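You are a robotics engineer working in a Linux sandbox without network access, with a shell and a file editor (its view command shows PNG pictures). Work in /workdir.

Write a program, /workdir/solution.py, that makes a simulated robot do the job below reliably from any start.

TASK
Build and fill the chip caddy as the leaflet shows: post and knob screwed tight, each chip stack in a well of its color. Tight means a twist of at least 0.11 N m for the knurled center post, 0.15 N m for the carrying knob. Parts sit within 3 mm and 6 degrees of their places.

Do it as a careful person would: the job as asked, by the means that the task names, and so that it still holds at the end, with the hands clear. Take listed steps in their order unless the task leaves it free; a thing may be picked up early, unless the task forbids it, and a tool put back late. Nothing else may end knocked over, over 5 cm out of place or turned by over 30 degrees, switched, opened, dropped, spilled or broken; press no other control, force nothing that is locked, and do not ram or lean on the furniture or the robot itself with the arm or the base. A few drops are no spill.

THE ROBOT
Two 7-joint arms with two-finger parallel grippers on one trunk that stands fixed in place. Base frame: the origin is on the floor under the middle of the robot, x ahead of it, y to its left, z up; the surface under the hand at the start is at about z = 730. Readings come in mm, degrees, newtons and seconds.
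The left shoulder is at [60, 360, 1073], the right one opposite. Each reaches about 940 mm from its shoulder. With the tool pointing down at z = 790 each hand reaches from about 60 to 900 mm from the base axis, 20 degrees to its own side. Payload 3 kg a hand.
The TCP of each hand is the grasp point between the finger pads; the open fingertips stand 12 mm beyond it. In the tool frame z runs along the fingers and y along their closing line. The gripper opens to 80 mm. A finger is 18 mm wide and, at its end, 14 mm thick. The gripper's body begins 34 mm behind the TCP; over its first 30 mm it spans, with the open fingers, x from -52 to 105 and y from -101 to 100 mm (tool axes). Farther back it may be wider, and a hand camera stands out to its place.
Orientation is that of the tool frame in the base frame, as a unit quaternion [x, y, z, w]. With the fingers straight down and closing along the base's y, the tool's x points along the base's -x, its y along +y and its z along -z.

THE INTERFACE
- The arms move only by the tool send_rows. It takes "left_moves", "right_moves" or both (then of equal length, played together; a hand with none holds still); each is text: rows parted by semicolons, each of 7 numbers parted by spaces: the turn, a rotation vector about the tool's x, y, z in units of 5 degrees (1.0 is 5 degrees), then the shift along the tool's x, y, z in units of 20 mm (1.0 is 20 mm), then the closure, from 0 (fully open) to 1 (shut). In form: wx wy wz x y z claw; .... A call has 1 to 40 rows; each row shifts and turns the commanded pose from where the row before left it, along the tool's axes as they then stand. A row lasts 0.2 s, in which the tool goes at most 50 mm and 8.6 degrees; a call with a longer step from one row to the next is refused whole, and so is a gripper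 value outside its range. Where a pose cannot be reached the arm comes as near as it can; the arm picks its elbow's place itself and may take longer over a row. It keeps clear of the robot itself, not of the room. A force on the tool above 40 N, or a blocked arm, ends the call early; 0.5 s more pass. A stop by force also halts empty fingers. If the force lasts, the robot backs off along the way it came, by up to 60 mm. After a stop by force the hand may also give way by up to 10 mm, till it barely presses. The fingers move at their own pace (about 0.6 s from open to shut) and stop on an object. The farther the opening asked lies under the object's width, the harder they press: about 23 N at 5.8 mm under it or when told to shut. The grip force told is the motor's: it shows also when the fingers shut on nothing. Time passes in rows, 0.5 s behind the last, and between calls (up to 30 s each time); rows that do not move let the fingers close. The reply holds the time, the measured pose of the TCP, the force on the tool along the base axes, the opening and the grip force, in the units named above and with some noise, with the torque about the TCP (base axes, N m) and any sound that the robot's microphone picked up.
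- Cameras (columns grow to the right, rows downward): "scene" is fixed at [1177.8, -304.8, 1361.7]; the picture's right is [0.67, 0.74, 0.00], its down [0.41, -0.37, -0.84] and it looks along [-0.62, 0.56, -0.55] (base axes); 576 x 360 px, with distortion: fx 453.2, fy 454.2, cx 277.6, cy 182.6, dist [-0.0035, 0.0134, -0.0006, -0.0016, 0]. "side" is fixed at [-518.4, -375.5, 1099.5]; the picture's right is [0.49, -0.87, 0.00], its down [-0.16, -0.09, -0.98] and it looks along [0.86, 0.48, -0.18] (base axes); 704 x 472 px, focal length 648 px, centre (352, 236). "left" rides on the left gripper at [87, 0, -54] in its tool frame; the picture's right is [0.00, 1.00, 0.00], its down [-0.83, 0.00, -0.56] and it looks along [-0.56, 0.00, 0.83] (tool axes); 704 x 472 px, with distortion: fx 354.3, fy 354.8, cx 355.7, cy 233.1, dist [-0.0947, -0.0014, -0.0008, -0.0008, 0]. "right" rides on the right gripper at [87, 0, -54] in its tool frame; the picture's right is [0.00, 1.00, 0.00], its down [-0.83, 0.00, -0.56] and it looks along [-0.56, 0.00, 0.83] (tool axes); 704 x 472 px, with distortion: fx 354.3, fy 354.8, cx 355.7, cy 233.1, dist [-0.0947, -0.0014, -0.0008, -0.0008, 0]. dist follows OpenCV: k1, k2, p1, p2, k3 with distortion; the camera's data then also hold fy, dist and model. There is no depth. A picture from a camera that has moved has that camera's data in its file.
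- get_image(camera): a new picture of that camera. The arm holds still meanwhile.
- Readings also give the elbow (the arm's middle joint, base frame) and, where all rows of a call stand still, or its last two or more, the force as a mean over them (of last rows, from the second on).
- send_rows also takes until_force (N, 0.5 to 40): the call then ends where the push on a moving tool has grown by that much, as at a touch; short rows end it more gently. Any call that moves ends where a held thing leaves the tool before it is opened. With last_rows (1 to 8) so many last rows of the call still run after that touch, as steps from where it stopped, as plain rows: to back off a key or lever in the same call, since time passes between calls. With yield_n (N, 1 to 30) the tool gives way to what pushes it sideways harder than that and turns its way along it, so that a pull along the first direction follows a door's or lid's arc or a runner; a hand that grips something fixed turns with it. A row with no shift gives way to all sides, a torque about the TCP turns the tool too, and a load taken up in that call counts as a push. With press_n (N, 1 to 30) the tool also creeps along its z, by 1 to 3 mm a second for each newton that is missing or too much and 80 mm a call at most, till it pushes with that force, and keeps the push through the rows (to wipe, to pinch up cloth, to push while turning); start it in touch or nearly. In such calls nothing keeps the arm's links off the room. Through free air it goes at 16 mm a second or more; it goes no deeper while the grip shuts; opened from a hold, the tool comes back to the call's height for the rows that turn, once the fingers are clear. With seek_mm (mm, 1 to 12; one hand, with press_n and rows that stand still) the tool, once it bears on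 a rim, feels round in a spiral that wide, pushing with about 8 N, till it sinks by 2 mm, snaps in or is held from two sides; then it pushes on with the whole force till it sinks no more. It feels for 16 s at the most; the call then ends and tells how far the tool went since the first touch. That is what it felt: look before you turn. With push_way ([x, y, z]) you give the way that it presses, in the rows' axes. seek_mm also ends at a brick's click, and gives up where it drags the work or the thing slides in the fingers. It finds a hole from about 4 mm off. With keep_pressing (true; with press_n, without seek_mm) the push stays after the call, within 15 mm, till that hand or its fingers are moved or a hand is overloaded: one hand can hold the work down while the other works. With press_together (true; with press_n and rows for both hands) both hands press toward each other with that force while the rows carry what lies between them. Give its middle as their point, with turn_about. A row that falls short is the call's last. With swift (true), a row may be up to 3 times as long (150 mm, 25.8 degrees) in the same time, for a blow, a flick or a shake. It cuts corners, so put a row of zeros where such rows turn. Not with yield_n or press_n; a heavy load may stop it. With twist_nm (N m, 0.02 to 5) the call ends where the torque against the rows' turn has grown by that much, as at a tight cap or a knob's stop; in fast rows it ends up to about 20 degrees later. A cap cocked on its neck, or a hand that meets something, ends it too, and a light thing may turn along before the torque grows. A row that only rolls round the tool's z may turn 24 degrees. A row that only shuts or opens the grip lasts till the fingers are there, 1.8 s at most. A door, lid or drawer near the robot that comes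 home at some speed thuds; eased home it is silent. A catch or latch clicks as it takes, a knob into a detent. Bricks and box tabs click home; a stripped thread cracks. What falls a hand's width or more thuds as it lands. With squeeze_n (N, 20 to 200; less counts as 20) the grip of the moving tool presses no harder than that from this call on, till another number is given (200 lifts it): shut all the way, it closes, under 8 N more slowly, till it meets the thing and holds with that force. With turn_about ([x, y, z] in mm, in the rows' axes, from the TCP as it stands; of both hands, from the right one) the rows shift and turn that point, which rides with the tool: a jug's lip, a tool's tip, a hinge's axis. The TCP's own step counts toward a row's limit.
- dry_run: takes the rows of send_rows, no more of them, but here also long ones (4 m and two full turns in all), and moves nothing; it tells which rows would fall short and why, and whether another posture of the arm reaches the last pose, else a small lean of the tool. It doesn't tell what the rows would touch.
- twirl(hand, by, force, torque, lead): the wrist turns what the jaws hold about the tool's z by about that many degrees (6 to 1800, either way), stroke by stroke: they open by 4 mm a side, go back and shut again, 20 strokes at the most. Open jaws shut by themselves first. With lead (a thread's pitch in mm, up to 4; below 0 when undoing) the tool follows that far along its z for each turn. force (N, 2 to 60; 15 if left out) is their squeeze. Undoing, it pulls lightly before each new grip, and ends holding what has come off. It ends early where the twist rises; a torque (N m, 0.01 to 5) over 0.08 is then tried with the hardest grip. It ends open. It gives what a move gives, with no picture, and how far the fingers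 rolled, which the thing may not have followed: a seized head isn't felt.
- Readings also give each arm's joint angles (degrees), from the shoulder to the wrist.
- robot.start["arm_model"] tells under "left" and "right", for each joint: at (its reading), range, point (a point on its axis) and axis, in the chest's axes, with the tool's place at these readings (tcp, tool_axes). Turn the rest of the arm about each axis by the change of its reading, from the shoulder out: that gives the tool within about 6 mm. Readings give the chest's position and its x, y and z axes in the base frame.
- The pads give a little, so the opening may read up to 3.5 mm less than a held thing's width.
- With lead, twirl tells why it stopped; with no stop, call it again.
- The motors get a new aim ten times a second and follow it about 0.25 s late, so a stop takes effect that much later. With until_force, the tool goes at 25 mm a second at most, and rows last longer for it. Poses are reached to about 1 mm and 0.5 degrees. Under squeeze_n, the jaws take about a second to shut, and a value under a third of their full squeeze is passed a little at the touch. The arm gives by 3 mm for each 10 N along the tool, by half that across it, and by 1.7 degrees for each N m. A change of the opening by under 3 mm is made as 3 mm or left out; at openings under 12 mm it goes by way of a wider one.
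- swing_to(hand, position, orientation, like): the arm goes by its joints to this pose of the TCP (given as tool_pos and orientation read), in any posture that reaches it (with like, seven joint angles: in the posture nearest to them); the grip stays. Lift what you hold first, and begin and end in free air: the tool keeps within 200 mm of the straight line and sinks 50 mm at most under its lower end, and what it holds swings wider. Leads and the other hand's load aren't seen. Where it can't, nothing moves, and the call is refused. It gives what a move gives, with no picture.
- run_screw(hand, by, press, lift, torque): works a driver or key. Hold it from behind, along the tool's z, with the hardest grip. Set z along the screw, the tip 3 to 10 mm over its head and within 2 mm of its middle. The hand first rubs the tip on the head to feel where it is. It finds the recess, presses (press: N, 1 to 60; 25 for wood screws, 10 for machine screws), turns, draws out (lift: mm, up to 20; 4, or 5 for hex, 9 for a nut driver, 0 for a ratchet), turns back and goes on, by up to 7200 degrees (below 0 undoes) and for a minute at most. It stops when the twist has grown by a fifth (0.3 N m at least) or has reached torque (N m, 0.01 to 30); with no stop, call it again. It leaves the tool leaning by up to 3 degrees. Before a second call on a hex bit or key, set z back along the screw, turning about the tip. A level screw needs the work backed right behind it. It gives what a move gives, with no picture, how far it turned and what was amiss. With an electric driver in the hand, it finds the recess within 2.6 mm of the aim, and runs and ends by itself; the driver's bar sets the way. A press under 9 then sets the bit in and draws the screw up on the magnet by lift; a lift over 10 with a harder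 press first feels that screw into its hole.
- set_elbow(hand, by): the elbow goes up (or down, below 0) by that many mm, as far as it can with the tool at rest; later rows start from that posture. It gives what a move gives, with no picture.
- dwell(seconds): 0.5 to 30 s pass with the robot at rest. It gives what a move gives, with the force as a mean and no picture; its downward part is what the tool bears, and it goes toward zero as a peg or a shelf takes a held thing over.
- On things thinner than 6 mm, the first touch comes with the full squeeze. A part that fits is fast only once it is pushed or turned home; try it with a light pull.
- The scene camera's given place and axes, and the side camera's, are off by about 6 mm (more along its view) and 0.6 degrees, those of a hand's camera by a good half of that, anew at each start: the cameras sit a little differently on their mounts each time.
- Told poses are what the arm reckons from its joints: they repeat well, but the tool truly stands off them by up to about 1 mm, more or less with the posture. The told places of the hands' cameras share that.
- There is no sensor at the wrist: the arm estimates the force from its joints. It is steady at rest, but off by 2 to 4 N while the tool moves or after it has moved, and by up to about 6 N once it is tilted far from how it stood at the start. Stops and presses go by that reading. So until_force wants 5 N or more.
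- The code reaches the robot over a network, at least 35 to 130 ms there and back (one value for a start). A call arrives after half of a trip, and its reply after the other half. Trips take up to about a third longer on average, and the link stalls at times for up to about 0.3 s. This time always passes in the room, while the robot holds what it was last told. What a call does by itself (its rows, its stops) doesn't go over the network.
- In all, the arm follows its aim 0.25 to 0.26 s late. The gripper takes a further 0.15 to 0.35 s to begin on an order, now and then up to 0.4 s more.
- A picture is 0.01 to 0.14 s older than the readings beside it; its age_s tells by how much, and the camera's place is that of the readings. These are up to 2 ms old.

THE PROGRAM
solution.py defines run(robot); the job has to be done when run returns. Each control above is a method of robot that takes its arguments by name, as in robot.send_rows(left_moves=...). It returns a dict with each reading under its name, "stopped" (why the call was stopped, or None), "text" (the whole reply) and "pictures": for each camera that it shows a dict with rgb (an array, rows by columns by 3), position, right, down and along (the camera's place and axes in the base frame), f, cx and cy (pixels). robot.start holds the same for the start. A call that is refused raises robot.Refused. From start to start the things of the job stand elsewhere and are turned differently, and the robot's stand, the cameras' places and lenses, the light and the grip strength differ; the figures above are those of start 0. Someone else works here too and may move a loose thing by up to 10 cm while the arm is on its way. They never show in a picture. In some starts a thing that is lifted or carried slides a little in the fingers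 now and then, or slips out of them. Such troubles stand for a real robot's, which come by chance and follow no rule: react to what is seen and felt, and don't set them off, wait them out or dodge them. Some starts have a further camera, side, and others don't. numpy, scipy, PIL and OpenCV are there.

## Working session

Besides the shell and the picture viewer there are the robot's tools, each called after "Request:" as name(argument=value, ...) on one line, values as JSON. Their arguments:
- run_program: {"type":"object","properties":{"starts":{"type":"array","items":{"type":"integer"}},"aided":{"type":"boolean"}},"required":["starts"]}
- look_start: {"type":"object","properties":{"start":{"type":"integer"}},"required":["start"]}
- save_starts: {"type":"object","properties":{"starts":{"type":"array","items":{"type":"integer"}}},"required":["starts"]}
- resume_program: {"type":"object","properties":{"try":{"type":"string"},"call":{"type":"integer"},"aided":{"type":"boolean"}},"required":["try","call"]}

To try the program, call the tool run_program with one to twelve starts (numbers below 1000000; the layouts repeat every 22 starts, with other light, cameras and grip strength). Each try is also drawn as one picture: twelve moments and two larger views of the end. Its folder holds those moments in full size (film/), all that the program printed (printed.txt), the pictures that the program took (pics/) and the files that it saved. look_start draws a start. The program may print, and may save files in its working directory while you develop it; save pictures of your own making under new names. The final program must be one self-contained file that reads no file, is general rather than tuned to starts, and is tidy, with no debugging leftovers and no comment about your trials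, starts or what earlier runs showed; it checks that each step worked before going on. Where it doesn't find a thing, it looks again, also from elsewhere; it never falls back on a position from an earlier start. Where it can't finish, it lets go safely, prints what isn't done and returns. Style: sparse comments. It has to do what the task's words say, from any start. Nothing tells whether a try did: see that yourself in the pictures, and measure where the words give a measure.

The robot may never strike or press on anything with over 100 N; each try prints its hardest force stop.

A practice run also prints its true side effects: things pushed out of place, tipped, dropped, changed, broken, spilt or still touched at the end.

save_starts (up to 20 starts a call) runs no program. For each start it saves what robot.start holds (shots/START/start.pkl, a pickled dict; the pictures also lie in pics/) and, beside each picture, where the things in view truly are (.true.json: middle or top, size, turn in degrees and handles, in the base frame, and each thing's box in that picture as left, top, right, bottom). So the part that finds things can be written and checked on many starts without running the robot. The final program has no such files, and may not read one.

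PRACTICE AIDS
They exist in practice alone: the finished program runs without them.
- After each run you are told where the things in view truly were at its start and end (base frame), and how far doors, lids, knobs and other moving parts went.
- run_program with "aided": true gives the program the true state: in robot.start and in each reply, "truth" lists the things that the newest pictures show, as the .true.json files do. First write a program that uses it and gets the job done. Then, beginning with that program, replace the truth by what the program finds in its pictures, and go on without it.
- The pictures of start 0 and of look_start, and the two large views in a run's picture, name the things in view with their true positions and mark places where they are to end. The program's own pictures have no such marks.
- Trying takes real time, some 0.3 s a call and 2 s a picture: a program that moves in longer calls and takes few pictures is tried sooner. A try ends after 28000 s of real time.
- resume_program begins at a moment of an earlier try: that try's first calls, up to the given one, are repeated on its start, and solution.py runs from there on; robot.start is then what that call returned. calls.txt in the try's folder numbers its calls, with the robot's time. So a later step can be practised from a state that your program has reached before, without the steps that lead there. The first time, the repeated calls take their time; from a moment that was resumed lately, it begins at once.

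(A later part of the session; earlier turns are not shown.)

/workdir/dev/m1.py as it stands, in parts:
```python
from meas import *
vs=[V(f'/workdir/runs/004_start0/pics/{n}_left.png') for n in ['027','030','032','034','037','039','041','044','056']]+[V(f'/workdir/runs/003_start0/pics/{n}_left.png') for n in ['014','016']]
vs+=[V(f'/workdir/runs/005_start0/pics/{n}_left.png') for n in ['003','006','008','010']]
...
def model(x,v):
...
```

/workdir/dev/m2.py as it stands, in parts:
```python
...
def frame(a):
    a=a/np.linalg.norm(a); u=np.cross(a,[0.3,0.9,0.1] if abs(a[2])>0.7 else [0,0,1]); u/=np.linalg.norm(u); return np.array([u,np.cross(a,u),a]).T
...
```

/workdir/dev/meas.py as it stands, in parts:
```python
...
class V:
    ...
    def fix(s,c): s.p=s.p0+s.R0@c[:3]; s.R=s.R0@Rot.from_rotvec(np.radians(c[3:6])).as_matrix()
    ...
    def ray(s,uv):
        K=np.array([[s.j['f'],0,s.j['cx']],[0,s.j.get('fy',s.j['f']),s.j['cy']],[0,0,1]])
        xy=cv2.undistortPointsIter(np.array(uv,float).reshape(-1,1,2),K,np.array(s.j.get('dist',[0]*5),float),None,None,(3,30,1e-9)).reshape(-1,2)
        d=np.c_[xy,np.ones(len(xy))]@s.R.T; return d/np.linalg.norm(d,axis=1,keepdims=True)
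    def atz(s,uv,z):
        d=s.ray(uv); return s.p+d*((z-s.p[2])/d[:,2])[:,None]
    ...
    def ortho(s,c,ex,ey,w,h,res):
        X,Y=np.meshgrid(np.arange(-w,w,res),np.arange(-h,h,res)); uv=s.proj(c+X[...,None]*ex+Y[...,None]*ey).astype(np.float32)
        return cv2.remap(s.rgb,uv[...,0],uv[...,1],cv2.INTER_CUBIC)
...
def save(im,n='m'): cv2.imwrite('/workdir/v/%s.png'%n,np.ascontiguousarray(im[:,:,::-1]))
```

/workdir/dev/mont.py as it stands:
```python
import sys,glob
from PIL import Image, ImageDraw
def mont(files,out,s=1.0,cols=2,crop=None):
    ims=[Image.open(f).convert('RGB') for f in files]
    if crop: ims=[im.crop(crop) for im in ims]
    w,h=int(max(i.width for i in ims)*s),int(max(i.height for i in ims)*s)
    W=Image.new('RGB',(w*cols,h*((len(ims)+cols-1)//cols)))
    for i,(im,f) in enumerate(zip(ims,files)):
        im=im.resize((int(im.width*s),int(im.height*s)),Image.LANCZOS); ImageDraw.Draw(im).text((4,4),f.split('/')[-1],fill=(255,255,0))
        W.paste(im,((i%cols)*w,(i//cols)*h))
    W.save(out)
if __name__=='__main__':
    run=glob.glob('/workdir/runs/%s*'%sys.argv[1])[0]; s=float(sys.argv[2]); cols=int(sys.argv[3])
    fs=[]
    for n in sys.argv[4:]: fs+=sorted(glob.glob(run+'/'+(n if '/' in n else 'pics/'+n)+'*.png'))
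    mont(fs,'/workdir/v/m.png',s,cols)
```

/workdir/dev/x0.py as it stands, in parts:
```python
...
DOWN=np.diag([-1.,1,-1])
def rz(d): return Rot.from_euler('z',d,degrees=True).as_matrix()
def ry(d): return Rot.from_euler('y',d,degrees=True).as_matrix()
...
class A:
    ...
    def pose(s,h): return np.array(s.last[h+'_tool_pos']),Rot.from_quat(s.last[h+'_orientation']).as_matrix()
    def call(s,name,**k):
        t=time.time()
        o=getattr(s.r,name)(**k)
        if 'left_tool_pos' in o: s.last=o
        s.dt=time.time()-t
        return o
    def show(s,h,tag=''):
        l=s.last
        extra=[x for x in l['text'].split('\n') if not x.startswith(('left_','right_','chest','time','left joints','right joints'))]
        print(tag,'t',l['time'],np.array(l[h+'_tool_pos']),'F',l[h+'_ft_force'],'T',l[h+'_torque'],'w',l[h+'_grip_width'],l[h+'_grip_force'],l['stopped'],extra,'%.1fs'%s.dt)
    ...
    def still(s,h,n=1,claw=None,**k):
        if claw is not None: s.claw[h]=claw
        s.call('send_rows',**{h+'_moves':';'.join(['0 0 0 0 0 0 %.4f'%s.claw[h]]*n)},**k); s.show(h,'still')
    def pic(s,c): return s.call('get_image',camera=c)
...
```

View /workdir/v/m.png

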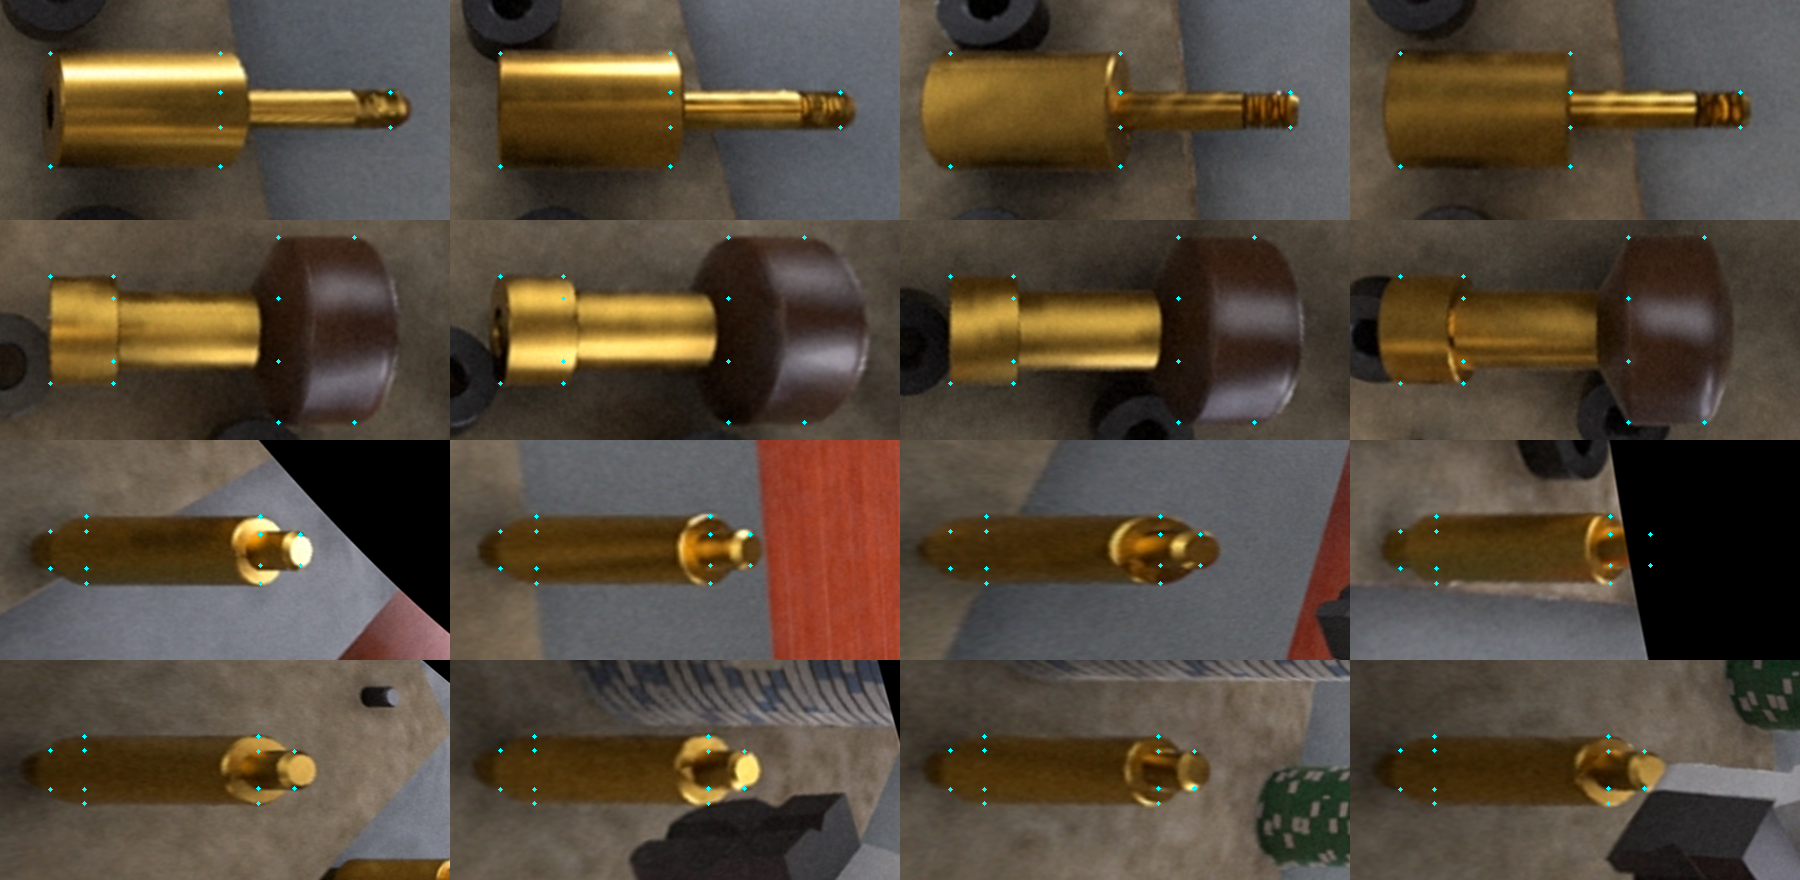

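```bash
cd /workdir
cat >> dev/x0.py <<'E'
class B(A):
    def __init__(s,robot):
        super().__init__(robot); s.aim={h:A.pose(s,h) for h in s.claw}
        for h in s.claw: s.claw[h]=1-robot.start[h+'_grip_width']/80 if robot.start[h+'_grip_force']<3 else 1
        for h in s.claw: s.claw[h]=max(0,s.claw[h])
    def sync(s,h): s.aim[h]=s.pose(h)
    def go(s,h,p,R=None,step=40,claw=None,wait=0,quiet=False,**k):
        p0,R0=s.aim[h]; p=np.array(p,float)
        if R is None: R=R0
        if claw is not None: s.claw[h]=claw
        rv=Rot.from_matrix(R0.T@R).as_rotvec()
        n=int(max(np.linalg.norm(p-p0)/step,np.degrees(np.linalg.norm(rv))/8,0))+1
        rows=[];Rc=R0
        for i in range(n):
            d=Rc.T@((p-p0)/n); rows.append(' '.join('%.5f'%v for v in [*(np.degrees(rv)/n/5),*(d/20),s.claw[h]]))
            Rc=Rc@Rot.from_rotvec(rv/n).as_matrix()
        rows+=['0 0 0 0 0 0 %.4f'%s.claw[h]]*wait
        s.call('send_rows',**{h+'_moves':';'.join(rows)},**k)
        p1,R1=s.pose(h); s.aim[h]=(p,R)
        if not quiet: s.show(h,'go %s err %s %s'%(h[0],(p1-p),np.degrees(Rot.from_matrix(R1@R.T).as_rotvec()).round(1)))
        if s.last['stopped'] or np.linalg.norm(p1-p)>2: s.sync(h)
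    def settle(s,h,p,R):
        for i in range(3):
            if np.linalg.norm(s.pose(h)[0]-p)<0.4: break
            s.sync(h); s.go(h,p,R)
def tool(z,y):
    z=np.array(z,float);z/=np.linalg.norm(z);y=np.array(y,float);y-=z*(y@z);y/=np.linalg.norm(y); return np.array([np.cross(y,z),y,z]).T
E
cat > solution.py <<'E'
import sys; sys.path.insert(0,'/workdir/dev')
from x0 import *
Z=np.array([0,0,1.])
def run(robot):
    a=B(robot); h='right'
    a.go('left',[400,330,1050],DOWN,quiet=True)
    bot=np.array([548.7,60.3,750.5]); ax=np.array([-0.14,-0.99,0]); ax/=np.linalg.norm(ax)
    R=tool(-ax-Z,np.cross(ax,Z))
    if R[2,0]<0: R=R@rz(180)
    g=bot+ax*31+Z*5
    a.go(h,g+Z*120,R,claw=0.6); print(a.last['right_joint angles'])
    a.go(h,g+Z*25,R); a.pic(h)
    a.go(h,g,R,step=5,until_force=8); a.pic(h)
    a.still(h,1,claw=1)
    a.go(h,g+Z*100,R); a.pic(h)
    Rp=np.array([np.cross(Z,ax),np.cross(ax,np.cross(Z,ax)),ax]).T
    # upright: tool still pointing the same azimuth needs a 180 deg roll
    Q=Rot.from_rotvec(np.cross(ax,Z)*np.pi/2).as_matrix()
    R2=Q@R
    spot=np.array([500,100,739.])
    for az in [0,-30,-60,-90,-120,-150]:
        p0,R0=a.aim[h]; R3=rz(az)@R2
        rv=np.degrees(Rot.from_matrix(R0.T@R3).as_rotvec())/5
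        print(az,R3[:,2],robot.dry_run(right_moves='%f %f %f 0 0 0 1'%tuple(rv))['text'])
    R3=rz(-60)@R2; off=rz(-60)@Q@(g-bot)
    a.go(h,spot+off+Z*60,R3); print(a.last['right_joint angles']); a.pic(h)
    a.go('left',[430,290,900],rz(-70)@DOWN); a.pic('left')
    a.go(h,spot+off+Z*6,R3)
    a.go(h,spot+off-Z*6,R3,step=2,until_force=6); a.pic('left')
    a.still(h,1,claw=0.5)
    a.go(h,a.aim[h][0]-R3[:,2]*60); a.pic('left')
    a.go(h,[400,-200,1000],DOWN,claw=0)
    h='left'
    a.go(h,spot+Z*110,DOWN,claw=0.55); a.pic(h)
    a.go(h,spot+Z*110,rz(-90)@DOWN,claw=0.55); a.pic(h)
E
```

```text
(no output)
```

Request:
run_program(starts=[0])

```text
start 0: the program crashed; ended at 18 s after 21 calls; force stops 0; side effects: cc post is still touched; picture: runs/006_start0/film.png
truly, at the start (base frame, mm): caddy base middle [588.0, 255.0, 755.0], turned 0.0 degrees; brass pillar middle [779.0, 6.0, 755.0], turned 14.0 degrees; brass pillar middle [650.0, 22.0, 764.0], turned 3.0 degrees; brass pillar middle [740.0, 20.0, 764.0], turned -178.0 degrees; brass pillar middle [743.0, 82.0, 764.0], turned 49.0 degrees; guide plate middle [370.0, 127.0, 751.0], turned 0.0 degrees; white chip stack middle [852.0, 267.0, 780.0], turned -54.0 degrees; red chip stack middle [751.0, 343.0, 780.0], turned 47.0 degrees; green chip stack middle [855.0, 96.0, 780.0], turned 84.0 degrees; blue chip stack middle [751.0, 199.0, 780.0], turned 141.0 degrees; white chip stack middle [751.0, 127.0, 780.0], turned -172.0 degrees; red chip stack middle [824.0, 199.0, 780.0], turned -125.0 degrees; green chip stack middle [751.0, 271.0, 780.0], turned -78.0 degrees; blue chip stack middle [857.0, 367.0, 780.0], turned -3.0 degrees; purple card deck middle [295.0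, 358.0, 783.0], turned 157.0 degrees; purple card deck middle [411.0, 320.0, 783.0], turned 0.0 degrees
truly, at the end (base frame, mm): caddy base middle [588.0, 255.0, 755.0], turned 0.0 degrees; brass pillar middle [779.0, 6.0, 755.0], turned 14.0 degrees; brass pillar middle [650.0, 22.0, 764.0], turned 3.0 degrees; brass pillar middle [740.0, 20.0, 764.0], turned -178.0 degrees; brass pillar middle [743.0, 82.0, 764.0], turned 49.0 degrees; guide plate middle [370.0, 127.0, 751.0], turned 0.0 degrees; white chip stack middle [852.0, 267.0, 780.0], turned -54.0 degrees; red chip stack middle [751.0, 343.0, 780.0], turned 47.0 degrees; green chip stack middle [855.0, 96.0, 780.0], turned 84.0 degrees; blue chip stack middle [751.0, 199.0, 780.0], turned 141.0 degrees; white chip stack middle [751.0, 127.0, 780.0], turned -172.0 degrees; red chip stack middle [824.0, 199.0, 780.0], turned -125.0 degrees; green chip stack middle [751.0, 271.0, 780.0], turned -78.0 degrees; blue chip stack middle [857.0, 367.0, 780.0], turned -3.0 degrees; purple card deck middle [295.0, 358.0, 783.0], turned 157.0 degrees; purple card deck middle [411.0, 320.0, 783.0], turned 0.0 degrees
.0 degrees; another posture of the arm reaches the last pose)
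-60 [-0.66 -0.26 -0.71] right hand would fall short: row 1 (row 1: joint 7 at its end (1 is at the shoulder); short by 0.0 mm and 56.0 degrees; another posture of the arm reaches the last pose)
-90 [-0.7   0.1  -0.71] right hand would fall short: row 1 (row 1: joint 7 at its end (1 is at the shoulder); short by 1.0 mm and 75.0 degrees; another posture of the arm reaches the last pose)
-120 [-0.56  0.44 -0.71] right hand would fall short: row 1 (row 1: joint 7 at its end (1 is at the shoulder); short by 2.0 mm and 91.0 degrees; another posture of the arm reaches the last pose)
-150 [-0.26  0.66 -0.71] right hand would fall short: row 1 (row 1: joint 7 at its end (1 is at the shoulder); short by 0.0 mm and 105.0 degrees; another posture of the arm reaches the last pose)
go r err [ 22.16 -40.77  15.4 ] [ 42.3 -32.8  27. ] t 13.9 [526.8  61.1 845.4] F [-3.4, 1.7, -0.4] T [-0.1, -0.27, -0.08] w 23.0 23.4 None ['right hand out of reach, approached as far as the arm can: row 7 (row 7: joint 7 at its end (1 is at the shoulder); short by 6.0 mm and 8.0 degrees)'] 5.0s
[100.5, 76.2, -79.4, 105.9, 91.6, 83.8, 118.6]
go l err [ 0.4 -0.2 -0.1] [ 0.1 -0.1 -0. ] t 16.3 [430.4 289.8 899.9] F [-3.4, -0.2, -2.0] T [0.02, -0.34, 0.03] w 80.0 0.0 None [] 3.5s
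go r err [ 21.66 -40.37  69.6 ] [ 42.3 -32.8  27. ] t 17.9 [526.3  61.5 845.6] F [-0.2, -0.1, -1.3] T [0.0, 0.06, 0.0] w 23.0 22.6 None ['right hand out of reach, approached as far as the arm can: row 1 (row 1: joint 7 at its end (1 is at the shoulder); short by 10.0 mm and 7.0 degrees)'] 2.1s
Traceback (most recent call last):
  File "solution.py", line 29, in run
    a.go(h,spot+off-Z*6,R3,step=2,until_force=6); a.pic('left')
    ~~~~^^^^^^^^^^^^^^^^^^^^^^^^^^^^^^^^^^^^^^^^
  File "/workdir/dev/x0.py", line 67, in go
    s.call('send_rows',**{h+'_moves':';'.join(rows)},**k)
    ~~~~~~^^^^^^^^^^^^^^^^^^^^^^^^^^^^^^^^^^^^^^^^^^^^^^^
  File "/workdir/dev/x0.py", line 16, in call
    o=getattr(s.r,name)(**k)
Refused: the rows must be a list of 1 to 40 entries
```

```bash
cd /workdir; head -8 runs/006_start0/printed.txt | cut -c1-250; python3 dev/mont.py 006 0.8 3 $(ls runs/006_start0/pics | grep png | tail -5 | cut -c1-3)
```

```text
go r err [-0.86  0.29 -0.4 ] [0.2 0.1 0.1] t 4.5 [543.5  29.9 875.1] F [-1.4, -0.5, -0.9] T [0.05, -0.16, -0.24] w 31.6 0.1 None [] 2.1s
[24.0, 25.1, 13.1, 120.7, 86.4, 26.3, 54.2]
go r err [-0.96  0.19 -0.4 ] [ 0.1 -0.1  0.4] t 5.7 [543.4  29.8 780.1] F [-1.5, -0.7, 0.2] T [0.01, -0.17, -0.19] w 31.6 0.1 None [] 1.1s
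go r err [-0.56  0.69  1.  ] [0.1 0.1 0.4] t 7.5 [543.8  30.3 756.5] F [-1.4, -1.6, 4.4] T [-0.05, -0.13, -0.23] w 31.8 0.9 None [] 1.7s
still t 8.8 [543.8  30.1 756.3] F [-3.0, 0.6, 0.3] T [0.22, -0.24, -0.25] w 23.0 23.2 None [] 2.5s
go r err [-1.06  0.29  0.2 ] [-0.2 -0.   0.1] t 10.1 [543.3  29.9 855.7] F [-2.6, -1.0, -3.3] T [0.13, -0.3, -0.2] w 23.0 23.4 None [] 2.0s
0 [-0.1  -0.7  -0.71] every row is in reach
-30 [-0.44 -0.56 -0.71] right hand would fall short: row 1 (row 1: joint 2, 7 at its end (1 is at the shoulder); short by 0.0 mm and 33.0 degrees; another posture of the arm reaches the last pose)
```

View /workdir/v/m.png

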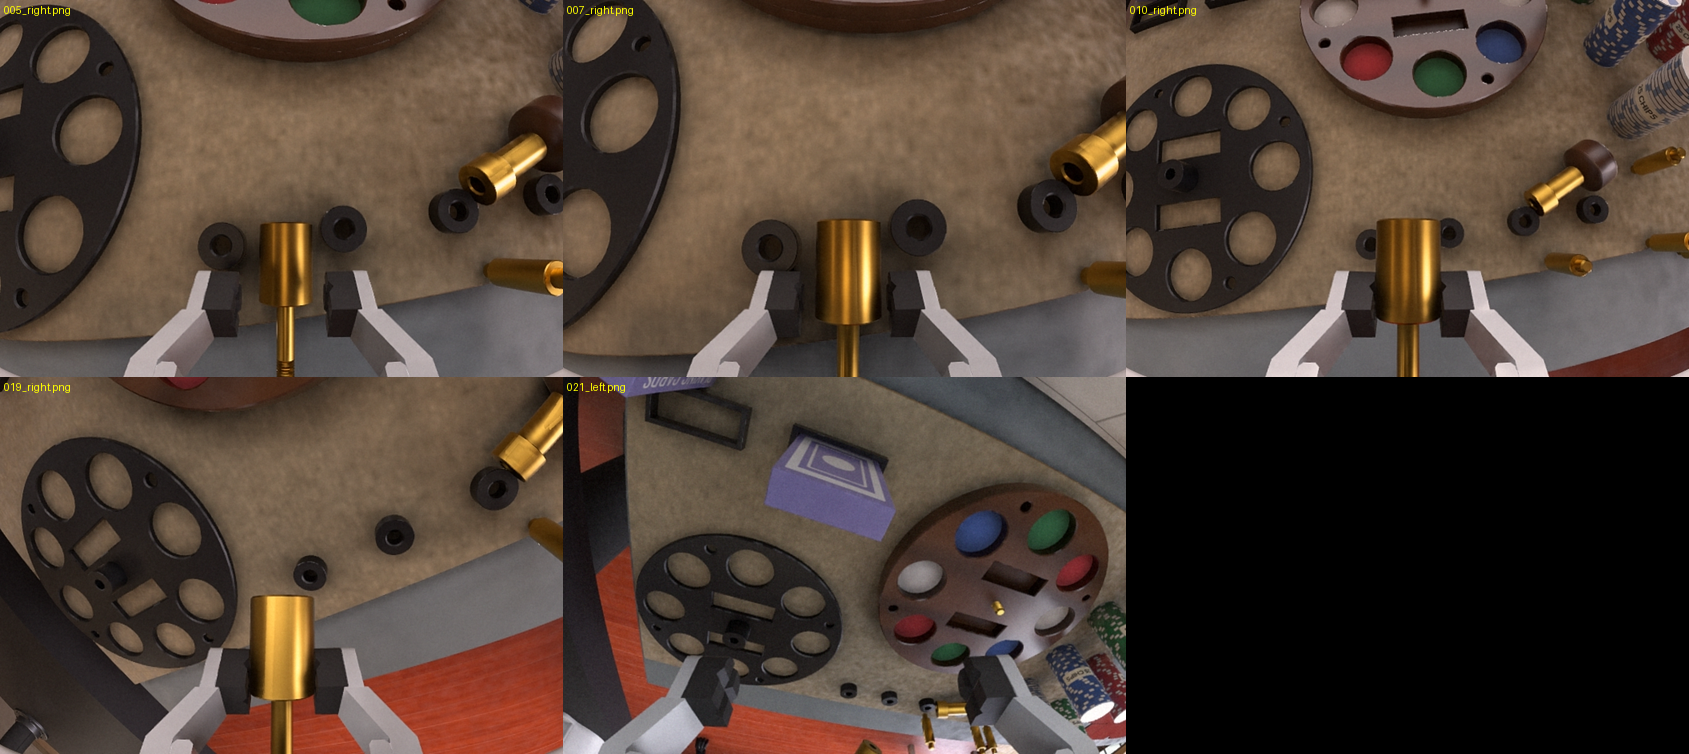

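```bash
cd /workdir/dev; cat > m3.py <<'E'
from meas import *
C=np.array([-0.92,-1.66,5.1,0.11,0.33,-0.09])
def L(f):
    v=V('/workdir/runs/'+f+'_left.png'); v.fix(C); return v
def tri(obs):
    A=np.zeros((3,3));b=np.zeros(3)
    for v,uv in obs:
        d=v.ray(np.array([uv]))[0]; M=np.eye(3)-np.outer(d,d); A+=M;b+=M@v.p
    return np.linalg.solve(A,b)
rot=lambda x,y:(703-y/1.6,x/1.6)
a,b,c,d=[L('003_start0/pics/'+n) for n in ['004','007','011','009']]
print('top near',tri([(a,rot(82,298)),(c,rot(77,62))]),'bottom near',tri([(a,rot(127,1022)),(c,rot(111,854))]))
v=L('003_start0/pics/000'); print('bottom',v.atz([[438,10],[394,312]],731))
v=L('004_start0/pics/056'); 
ims=[L('003_start0/pics/016').ortho(np.array([620,230,739.]),np.array([0,1,0.]),np.array([1,0,0.]),400,400,1), v.ortho(np.array([620,230,739.]),np.array([0,1,0.]),np.array([1,0,0.]),400,400,1)]
for im in ims:
    for k in range(0,800,100):
        cv2.line(im,(k+70,0),(k+70,800),(255,255,0),1); cv2.putText(im,str(k-100),(k+72,15),0,0.45,(255,255,0))
        cv2.line(im,(0,k+80),(800,k+80),(255,255,0),1); cv2.putText(im,str(k+300),(2,k+78),0,0.45,(255,255,0))
save(np.hstack(ims))
E
python3 m3.py
```

```text
top near [374.61 573.01 994.02] bottom near [369.18 422.48 735.7 ]
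bottom [[367.95 424.4  731.  ]
 [793.71 406.07 731.  ]]
```

View /workdir/v/m.png

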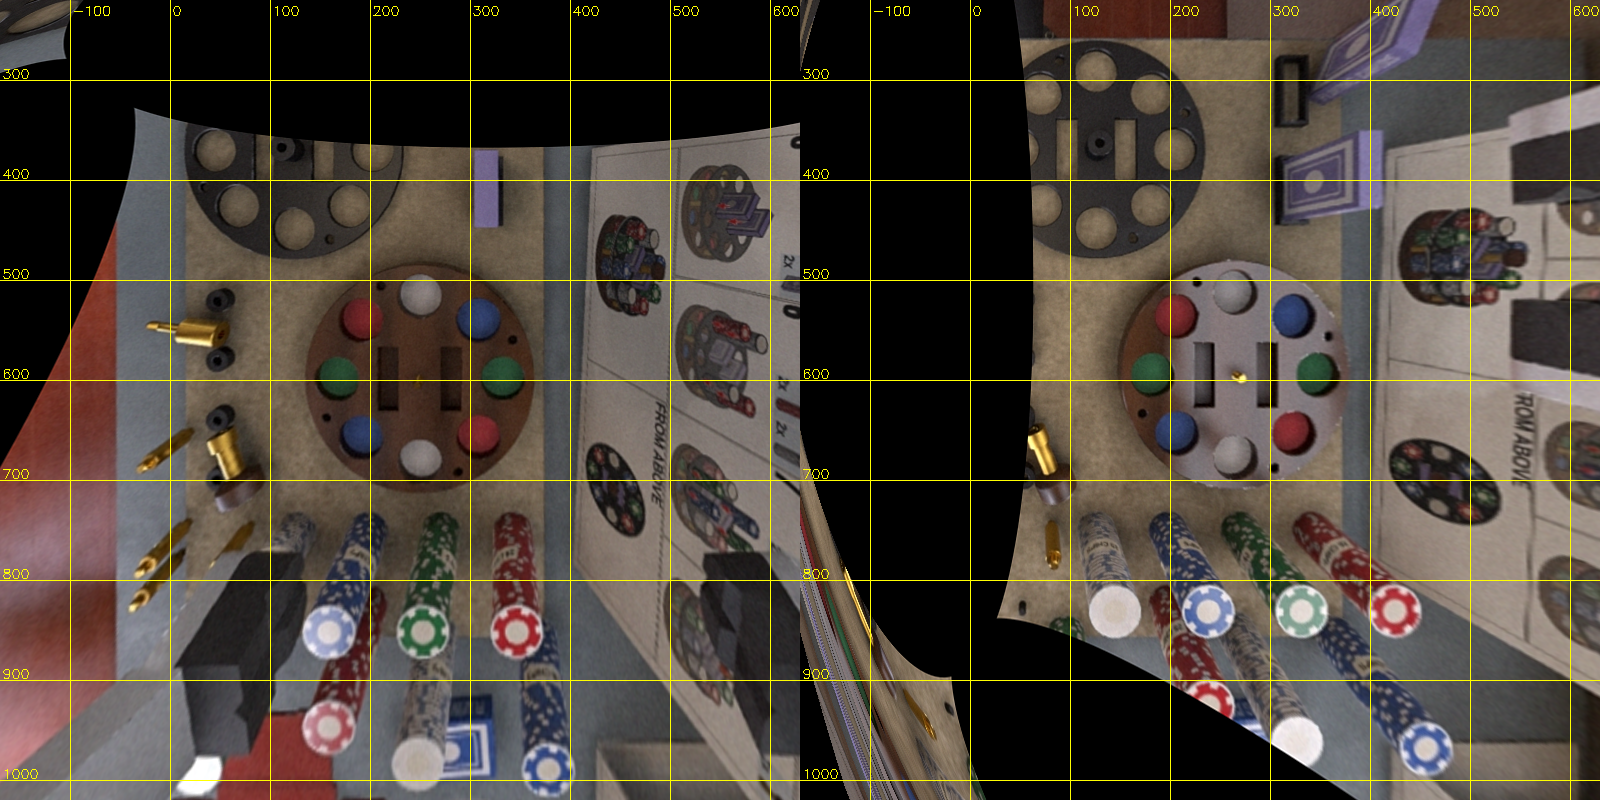

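```bash
mkdir -p /workdir/src; cd /workdir
cat > src/00_head.py <<'E'
"""Builds and fills the chip caddy: post, pillars, guide plate, decks, chip stacks, knob.

Lengths are in mm and angles in degrees; poses are 4x4 matrices in the robot's base frame.
"""
import itertools

import cv2
import numpy as np
from scipy.spatial.transform import Rotation

X, Y, UP = np.eye(3)


class Trouble(Exception):
    """A step did not work out as planned."""


# ---------------------------------------------------------------- geometry

def unit(v):
    v = np.asarray(v, float)
    return v / np.maximum(np.linalg.norm(v, axis=-1, keepdims=True), 1e-12)


def rotation(vector):
    return Rotation.from_rotvec(vector, degrees=True).as_matrix()


def rotation_vector(R):
    return Rotation.from_matrix(R).as_rotvec(degrees=True)


def turn(axis, angle):
    return rotation(np.multiply.outer(angle, axis))


def pose(R=np.eye(3), p=(0, 0, 0)):
    R, p = np.asarray(R, float), np.asarray(p, float)
    T = np.zeros(np.broadcast_shapes(R.shape[:-2], p.shape[:-1]) + (4, 4))
    T[..., :3, :3], T[..., :3, 3], T[..., 3, 3] = R, p, 1
    return T


def inverse(T):
    R = np.swapaxes(T[..., :3, :3], -1, -2)
    return pose(R, -(R @ T[..., :3, 3:])[..., 0])


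def carry(T, points):
    return points @ np.swapaxes(T[..., :3, :3], -1, -2) + T[..., None, :3, 3]


def moved(T, shift):
    return pose(T[..., :3, :3], T[..., :3, 3] + shift)


def apart(A, B):
    return (np.linalg.norm(A[:3, 3] - B[:3, 3]),
            np.linalg.norm(rotation_vector(A[:3, :3].T @ B[:3, :3])))


def angle(a, b):
    return np.degrees(np.arccos(np.clip(np.sum(unit(a) * unit(b), -1), -1, 1)))


def angle_about(axis, a, b):
    return np.degrees(np.arctan2(np.cross(a, b) @ axis, np.sum(a * b, -1) - (a @ axis) * (b @ axis)))


def along(z, x=None):
    """A rotation with the given z axis and its x axis near the given direction."""
    z = unit(z)
    if x is None:
        x = np.where(np.abs(z[..., 2:]) > 0.8, X, UP)
    y = unit(np.cross(z, x))
    return np.stack([np.cross(y, z), y, np.broadcast_to(z, y.shape)], -1)


def between(A, B, share):
    swing = rotation_vector(A[:3, :3].T @ B[:3, :3])
    return pose(A[:3, :3] @ turn(swing, share), A[:3, 3] + np.multiply.outer(share, B[:3, 3] - A[:3, 3]))


def grid(*axes):
    return np.stack(np.meshgrid(*axes, indexing="ij"), -1).reshape(-1, len(axes)).astype(float)


def span(low, high, step):
    return np.linspace(low, high, int(np.ceil(abs(high - low) / step)) + 1)


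def circle(count, phase=0.0):
    a = np.radians(phase + np.arange(count) * 360 / count)
    return np.stack([np.cos(a), np.sin(a), 0 * a], -1)


DOWN = np.diag([-1.0, 1.0, -1.0])
E
cat > src/30_linkage.py <<'E'
# ---------------------------------------------------------------- arm kinematics

def two_turns(first, second, start, end):
    """Both pairs of turns about two crossed axes that bring start to end."""
    a, b = end @ first, start @ second
    rest = np.sum(start * start, -1) - a * a - b * b
    height = np.sqrt(np.where(rest > 0, rest, np.nan))
    middle = np.outer(a, first) + np.outer(b, second)
    for sign in (1, -1):
        via = middle + sign * np.outer(height, unit(np.cross(first, second)))
        yield angle_about(first, via, end), angle_about(second, start, via)


class Linkage:
    """Forward and inverse kinematics of one arm."""

    def __init__(self, model, chest):
        self.rest = np.array(model["at"])
        self.low, self.high = np.array(model["range"]).T
        self.point = carry(chest, np.array(model["point"]))
        self.axis = unit(np.array(model["axis"]) @ chest[:3, :3].T)
        self.home = chest @ pose(np.array(model["tool_axes"]).T, model["tcp"])
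        self.shoulder = self.point[0]

    def joint(self, k, change):
        R = turn(self.axis[k], np.nan_to_num(change))
        return pose(R, self.point[k] - R @ self.point[k])

    def forward(self, joints):
        """Tool poses, and the places of the elbow and the two wrist joints."""
        joints = np.atleast_2d(joints)
        T, places = np.eye(4), []
        for k in range(7):
            T = T @ self.joint(k, joints[:, k] - self.rest[k])
            if k in (3, 5, 6):
                places.append(carry(T, self.point[k:k + 1])[:, 0])
        tool = T @ self.home
        places[2] = tool[:, :3, 3] - 207 * tool[:, :3, 2]
        return tool, np.stack(places, 1)

    def postures(self, tool):
        """All joint angles in range that reach the tool pose, over steps of the last joint."""
        last = np.arange(self.low[6], self.high[6], 2.0) - self.rest[6]
        M = tool @ inverse(self.home) @ self.joint(6, -last)
        shoulder, elbow, wrist = self.point[[0, 3, 5]]
        upper, fore = shoulder - elbow, wrist - elbow
        reach = np.linalg.norm(carry(M, wrist[None])[:, 0] - shoulder, axis=1)
        cosine = (upper @ upper + fore @ fore - reach ** 2) / (2 * np.linalg.norm(upper) * np.linalg.norm(fore))
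        near = np.abs(cosine) < 1
        if not near.any():
            return np.zeros((0, 7))
        last, M = last[near], M[near]
        bend = angle_about(self.axis[3], fore, upper) - np.degrees(np.arccos(cosine[near]))
        start = carry(inverse(M), shoulder[None])[:, 0] - wrist
        end = carry(self.joint(3, -bend), shoulder[None])[:, 0] - wrist
        found = []
        for twist, nod in two_turns(self.axis[4], self.axis[5], start, end):
            R = (M @ self.joint(5, -nod) @ self.joint(4, -twist) @ self.joint(3, -bend))[:, :3, :3]
            spine = np.tile(self.axis[2], (len(R), 1))
            for pan, lift in two_turns(self.axis[0], self.axis[1], spine, R @ self.axis[2]):
                left = (self.joint(1, -lift) @ self.joint(0, -pan))[:, :3, :3] @ R
                roll = angle_about(self.axis[2], self.axis[3], left @ self.axis[3])
                found.append(np.stack([pan, lift, roll, bend, twist, nod, last], 1))
        joints = np.concatenate(found) + self.rest
        joints = joints[np.isfinite(joints).all(1)]
        joints = self.low + (joints - self.low) % 360
        return joints[(joints <= self.high).all(1)]
E
cat > dev/build.py <<'E'
import glob,sys
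s='\n\n'.join(open(f).read().rstrip()+'\n' for f in sorted(glob.glob('/workdir/src/*.py')))
open('/workdir/dev/lib.py','w').write(s)
if 'final' in sys.argv: open('/workdir/solution.py','w').write(s)
E
python3 dev/build.py; cd dev; cat > t_ik.py <<'E'
from lib import *
import pickle,time
np.set_printoptions(suppress=True,precision=1,linewidth=160)
st=pickle.load(open('../shots/0/start.pkl','rb'))
chest=pose(np.array(st['chest axes']).T,st['chest position'])
rng=np.random.default_rng(0)
for side in ['left','right']:
    L=Linkage(st['arm_model'][side],chest)
    for q in [np.array([5.6, 37.0, 3.9, 84.8, 2.9, 93.1, 8.8]),np.array([24.0, 25.1, 13.1, 120.7, 86.4, 26.3, 54.2]),np.array([20.7, 76.1, 5.2, 28.5, 7.1, 103.1, 23.9])]:
        T,pl=L.forward(q); t=time.time(); Q=L.postures(T[0]); dt=time.time()-t
        TT,_=L.forward(Q); print(side,T[0,:3,3],len(Q),round(dt,4),np.abs(TT-T)[:,:3,3].max().round(2),Q[np.argmin(np.abs(Q-q).sum(1))])
E
python3 t_ik.py
```

```text
left [631.  255.5 924.8] 73 0.0018 0.07 [ 5.1 37.   4.5 84.8  2.6 93.1  9. ]
left [544.  -29.7 875.2] 165 0.0017 0.06 [ 11.9  27.   26.3 120.9  82.   21.4  55. ]
left [692.6  52.6 833.3] 4 0.0011 0.09 [ 22.1  76.4   0.3  27.9  11.5 103.6  23. ]
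right [ 630.8 -255.7  924.8] 73 0.0014 0.06 [ 5.1 37.   4.5 84.8  2.6 93.1  9. ]
right [544.1  29.6 875.2] 165 0.0016 0.06 [ 11.9  27.   26.3 120.9  82.   21.4  55. ]
right [692.5 -52.9 833.3] 4 0.001 0.07 [ 22.1  76.4   0.3  27.9  11.5 103.6  23. ]
```

```bash
cd /workdir; cat >> dev/x0.py <<'E'
import lib
Z=np.array([0,0,1.])
class C(B):
    def __init__(s,robot,model=None):
        super().__init__(robot); st=pickle.load(open('/workdir/shots/0/start.pkl','rb'))
        chest=lib.pose(np.array(st['chest axes']).T,st['chest position'])
        s.L={h:lib.Linkage(st['arm_model'][h],chest) for h in s.claw}
    def best(s,h,p,R):
        L=s.L[h]; Q=L.postures(lib.pose(R,p))
        if not len(Q): return None,1e9
        m=np.minimum(Q-L.low,L.high-Q); el=L.forward(Q)[1][:,0]
        c=(np.maximum(0,30-m)**2).sum(1)/100+(1400-el[:,2])/50+np.abs(Q-s.last[h+'_joint angles']).max(1)/60+np.maximum(0,np.abs(el[:,1])-400)/20
        k=np.argmin(c); return Q[k],c[k]
    def swing(s,h,p,R):
        q,c=s.best(h,p,R); t=s.last['time']
        s.call('swing_to',hand=h,position=[float(x) for x in p],orientation=Rot.from_matrix(R).as_quat().tolist(),like=q.tolist())
        s.aim[h]=(np.array(p,float),R); p1,R1=s.pose(h)
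        s.show(h,'swing %.1fs err %s %s q %s got %s'%(s.last['time']-t,p1-p,np.degrees(Rot.from_matrix(R1@R.T).as_rotvec()).round(1),q.round(),np.round(s.last[h+'_joint angles'])))
E
cat > solution.py <<'E'
import sys; sys.path.insert(0,'/workdir/dev')
from x0 import *
def run(robot):
    a=C(robot); h='right'
    a.go('left',[400,330,1050],DOWN,quiet=True)
    bot=np.array([548.7,60.3,750.5]); ax=np.array([-0.14,-0.99,0]); ax/=np.linalg.norm(ax)
    R=tool(-ax*np.cos(np.radians(55))-Z*np.sin(np.radians(55)),np.cross(ax,Z))
    if R[2,0]>0: R=R@rz(180)
    g=bot+ax*31+Z*7
    a.still(h,1,claw=0.6)
    a.swing(h,g+Z*120,R)
    a.go(h,g+Z*10,R); print(a.last['right_joint angles'])
    a.go(h,g,R,step=5,until_force=8); a.pic(h)
    a.still(h,1,claw=1)
    a.go(h,g+Z*100,R); a.pic(h)
    Q=Rot.from_rotvec(np.cross(ax,Z)*np.pi/2).as_matrix()
    R2=Q@R
    spot=np.array([490,80,739.])+[25,25,0]
    cs=[(a.best(h,spot+rz(az)@Q@(g-bot),rz(az)@R2)[1],az) for az in range(0,360,15)]; print([(round(c,1),az) for c,az in cs])
    az=min(c for c in cs if (rz(c[1])@R2)[1,2]>0)[1]
    R3=rz(az)@R2; off=rz(az)@Q@(g-bot)
    a.swing(h,spot+off+Z*100,R3); a.pic(h)
    a.go('left',[430,290,900],rz(-70)@DOWN); a.pic('left')
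    a.go(h,spot+off+Z*6,R3)
    a.go(h,spot+off-Z*6,R3,step=2,until_force=6); a.pic('left')
    a.still(h,1,claw=0.5)
    a.go(h,a.aim[h][0]-R3[:,2]*60); a.pic('left')
    a.go(h,a.aim[h][0]+Z*100)
    a.swing(h,[400,-250,1000],DOWN)
    h='left'
    a.go(h,spot+Z*110,DOWN,claw=0.55); a.pic(h)
    a.go(h,spot+Z*110,rz(-90)@DOWN,claw=0.55); a.pic(h)
E
```

```text
(no output)
```

Request:
run_program(starts=[0])

```text
start 0: the program ran to its end; ended at 35 s after 25 calls; force stops 0; side effects: none; picture: runs/007_start0/film.png
truly, at the start (base frame, mm): caddy base middle [588.0, 255.0, 755.0], turned 0.0 degrees; brass pillar middle [779.0, 6.0, 755.0], turned 14.0 degrees; brass pillar middle [650.0, 22.0, 764.0], turned 3.0 degrees; brass pillar middle [740.0, 20.0, 764.0], turned -178.0 degrees; brass pillar middle [743.0, 82.0, 764.0], turned 49.0 degrees; guide plate middle [370.0, 127.0, 751.0], turned 0.0 degrees; white chip stack middle [852.0, 267.0, 780.0], turned -54.0 degrees; red chip stack middle [751.0, 343.0, 780.0], turned 47.0 degrees; green chip stack middle [855.0, 96.0, 780.0], turned 84.0 degrees; blue chip stack middle [751.0, 199.0, 780.0], turned 141.0 degrees; white chip stack middle [751.0, 127.0, 780.0], turned -172.0 degrees; red chip stack middle [824.0, 199.0, 780.0], turned -125.0 degrees; green chip stack middle [751.0, 271.0, 780.0], turned -78.0 degrees; blue chip stack middle [857.0, 367.0, 780.0], turned -3.0 degrees; purple card deck middle [295.0, 358.0, 783.0], turned 157.0 degrees; purple card deck middle [411.0, 320.0, 783.0], turned 0.0 degrees
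truly, at the end (base frame, mm): caddy base middle [588.0, 255.0, 755.0], turned 0.0 degrees; brass pillar middle [779.0, 6.0, 755.0], turned 14.0 degrees; brass pillar middle [650.0, 22.0, 764.0], turned 3.0 degrees; brass pillar middle [740.0, 20.0, 764.0], turned -178.0 degrees; brass pillar middle [743.0, 82.0, 764.0], turned 49.0 degrees; guide plate middle [370.0, 127.0, 751.0], turned 0.0 degrees; white chip stack middle [852.0, 267.0, 780.0], turned -54.0 degrees; red chip stack middle [751.0, 343.0, 780.0], turned 47.0 degrees; green chip stack middle [855.0, 96.0, 780.0], turned 84.0 degrees; blue chip stack middle [751.0, 199.0, 780.0], turned 141.0 degrees; white chip stack middle [751.0, 127.0, 780.0], turned -172.0 degrees; red chip stack middle [824.0, 199.0, 780.0], turned -125.0 degrees; green chip stack middle [751.0, 271.0, 780.0], turned -78.0 degrees; blue chip stack middle [857.0, 367.0, 780.0], turned -3.0 degrees; purple card deck middle [295.0, 358.0, 783.0], turned 157.0 degrees; purple card deck middle [411.0, 320.0, 783.0], turned 0.0 degrees
.1  0.1 -0.2] t 11.1 [544.3  29.1 857.2] F [-2.4, -0.1, -1.7] T [-0.01, -0.27, -0.2] w 23.6 23.2 None [] 1.9s
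[(1000000000.0, 0), (np.float64(11.2), 15), (np.float64(7.0), 30), (np.float64(6.3), 45), (np.float64(5.8), 60), (np.float64(5.6), 75), (np.float64(5.8), 90), (np.float64(5.8), 105), (np.float64(6.2), 120), (np.float64(12.9), 135), (np.float64(13.1), 150), (np.float64(5.4), 165), (np.float64(5.1), 180), (np.float64(5.4), 195), (np.float64(5.8), 210), (np.float64(6.2), 225), (np.float64(6.9), 240), (np.float64(7.7), 255), (np.float64(10.0), 270), (1000000000.0, 285), (1000000000.0, 300), (1000000000.0, 315), (1000000000.0, 330), (1000000000.0, 345)]
swing 6.6s err [-0.22  0.13  0.1 ] [-0.1 -0.   0.4] q [ 33.  28.  10. 117. 108.  31.  39.] got [ 31.  29.  11. 117. 107.  30.  39.] t 17.7 [513.8  98.2 870.1] F [0.5, -2.1, -4.2] T [0.37, -0.12, -0.11] w 23.6 22.9 None [] 8.3s
go l err [-0.5 -0.5 -1. ] [ 0.2  0.  -0. ] t 20.4 [429.5 289.5 899. ] F [-1.1, 1.1, -1.1] T [-0.03, -0.19, -0.1] w 80.0 0.0 None [] 3.5s
go r err [ 0.38 -0.07  0.3 ] [-0.1 -0.1 -0.2] t 21.6 [514.4  98.  776.3] F [-2.7, 1.9, -2.6] T [0.04, -0.31, -0.36] w 23.6 22.8 None [] 1.5s
go r err [0.48 0.43 6.5 ] [-0.1 -0.1 -0.2] t 23.3 [514.5  98.5 770.5] F [-1.1, -1.1, -0.9] T [0.16, -0.15, -0.28] w 23.6 22.7 stopped in row 5 (right hand): the force on the tool changed by as much as was asked; the commanded pose now lies on the row's line, as far along as the tool got ["stopped in row 5 (right hand): the force on the tool changed by as much as was asked; the commanded pose now lies on the row's line, as far along as the tool got"] 2.3s
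still t 24.6 [514.   97.7 770.6] F [-1.3, 0.8, -0.6] T [0.03, -0.24, -0.32] w 40.4 0.1 None [] 2.2s
go r err [-0.92 -0.34  0.09] [0. 0. 0.] t 25.5 [506.7  49.5 805. ] F [-0.3, 1.5, -1.1] T [-0.1, -0.24, -0.29] w 40.4 0.0 None [] 1.0s
go r err [-0.22 -0.64  0.29] [-0.1  0.1 -0. ] t 26.8 [507.4  49.2 905.2] F [-0.5, 1.6, -4.1] T [0.29, -0.19, -0.11] w 40.4 0.1 None [] 0.9s
swing 2.5s err [-0.1  0.4 -0.4] [ 0.  -0.1 -0.1] q [-21. -36.  40. 157.  27.  55.  -3.] got [-22. -36.  41. 157.  28.  55.  -4.] t 29.3 [ 399.9 -249.6  999.6] F [-0.5, -0.3, 1.4] T [-0.01, -0.22, 0.0] w 40.4 0.1 None [] 2.6s
go l err [-0.5 -0.1 -1.3] [0.2 0.3 0.3] t 31.7 [514.5 104.9 847.7] F [-0.6, 2.3, -1.4] T [-0.38, -0.13, -0.08] w 36.0 0.0 None [] 2.4s
go l err [-0.3  0.1 -1.6] [ 0.2  0.  -0. ] t 34.8 [514.7 105.1 847.4] F [-2.1, -0.8, -0.7] T [-0.01, -0.43, 0.1] w 36.0 0.0 None [] 1.9s
```

```bash
cd /workdir; head -8 runs/007_start0/printed.txt | cut -c1-250; python3 dev/mont.py 007 0.8 3 $(ls runs/007_start0/pics | grep png | tail -8 | cut -c1-3)
```

```text
still t 2.1 [ 482.2  -52.5 1016.4] F [-0.5, 1.0, 0.4] T [0.0, -0.03, -0.06] w 31.6 0.1 None [] 0.8s
swing 4.0s err [-0.16  0.39  0.  ] [-0.1  0.1 -0.1] q [  15.   26.   25.  122.   58.   17. -101.] got [  15.   26.   24.  122.   58.   17. -101.] t 6.1 [544.2  30.  877.5] F [-1.1, 0.2, 0.5] T [0.0, -0.1, -0.15] w 31.6 0.1 None [] 3.1s
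go r err [-0.56  0.69  0.4 ] [ 0.1  0.1 -0.1] t 7.3 [543.8  30.3 767.9] F [-1.1, -1.7, 2.6] T [0.03, -0.15, -0.18] w 31.6 0.0 None [] 1.7s
[11.4, 43.6, 29.9, 114.9, 67.4, 7.3, -117.8]
go r err [-0.16  0.69  0.4 ] [-0.1  0.1 -0.1] t 8.5 [544.2  30.3 757.9] F [-2.5, 0.6, -1.1] T [0.03, -0.31, -0.13] w 31.6 0.0 None [] 0.8s
still t 9.7 [544.   30.1 757.8] F [-1.3, 0.4, -0.1] T [-0.04, -0.12, -0.06] w 23.6 23.0 None [] 2.0s
go r err [-0.06 -0.51 -0.3 ] [-0.1  0.1 -0.2] t 11.1 [544.3  29.1 857.2] F [-2.4, -0.1, -1.7] T [-0.01, -0.27, -0.2] w 23.6 23.2 None [] 1.9s
[(1000000000.0, 0), (np.float64(11.2), 15), (np.float64(7.0), 30), (np.float64(6.3), 45), (np.float64(5.8), 60), (np.float64(5.6), 75), (np.float64(5.8), 90), (np.float64(5.8), 105), (np.float64(6.2), 120), (np.float64(12.9), 135), (np.float64(13.1),
```

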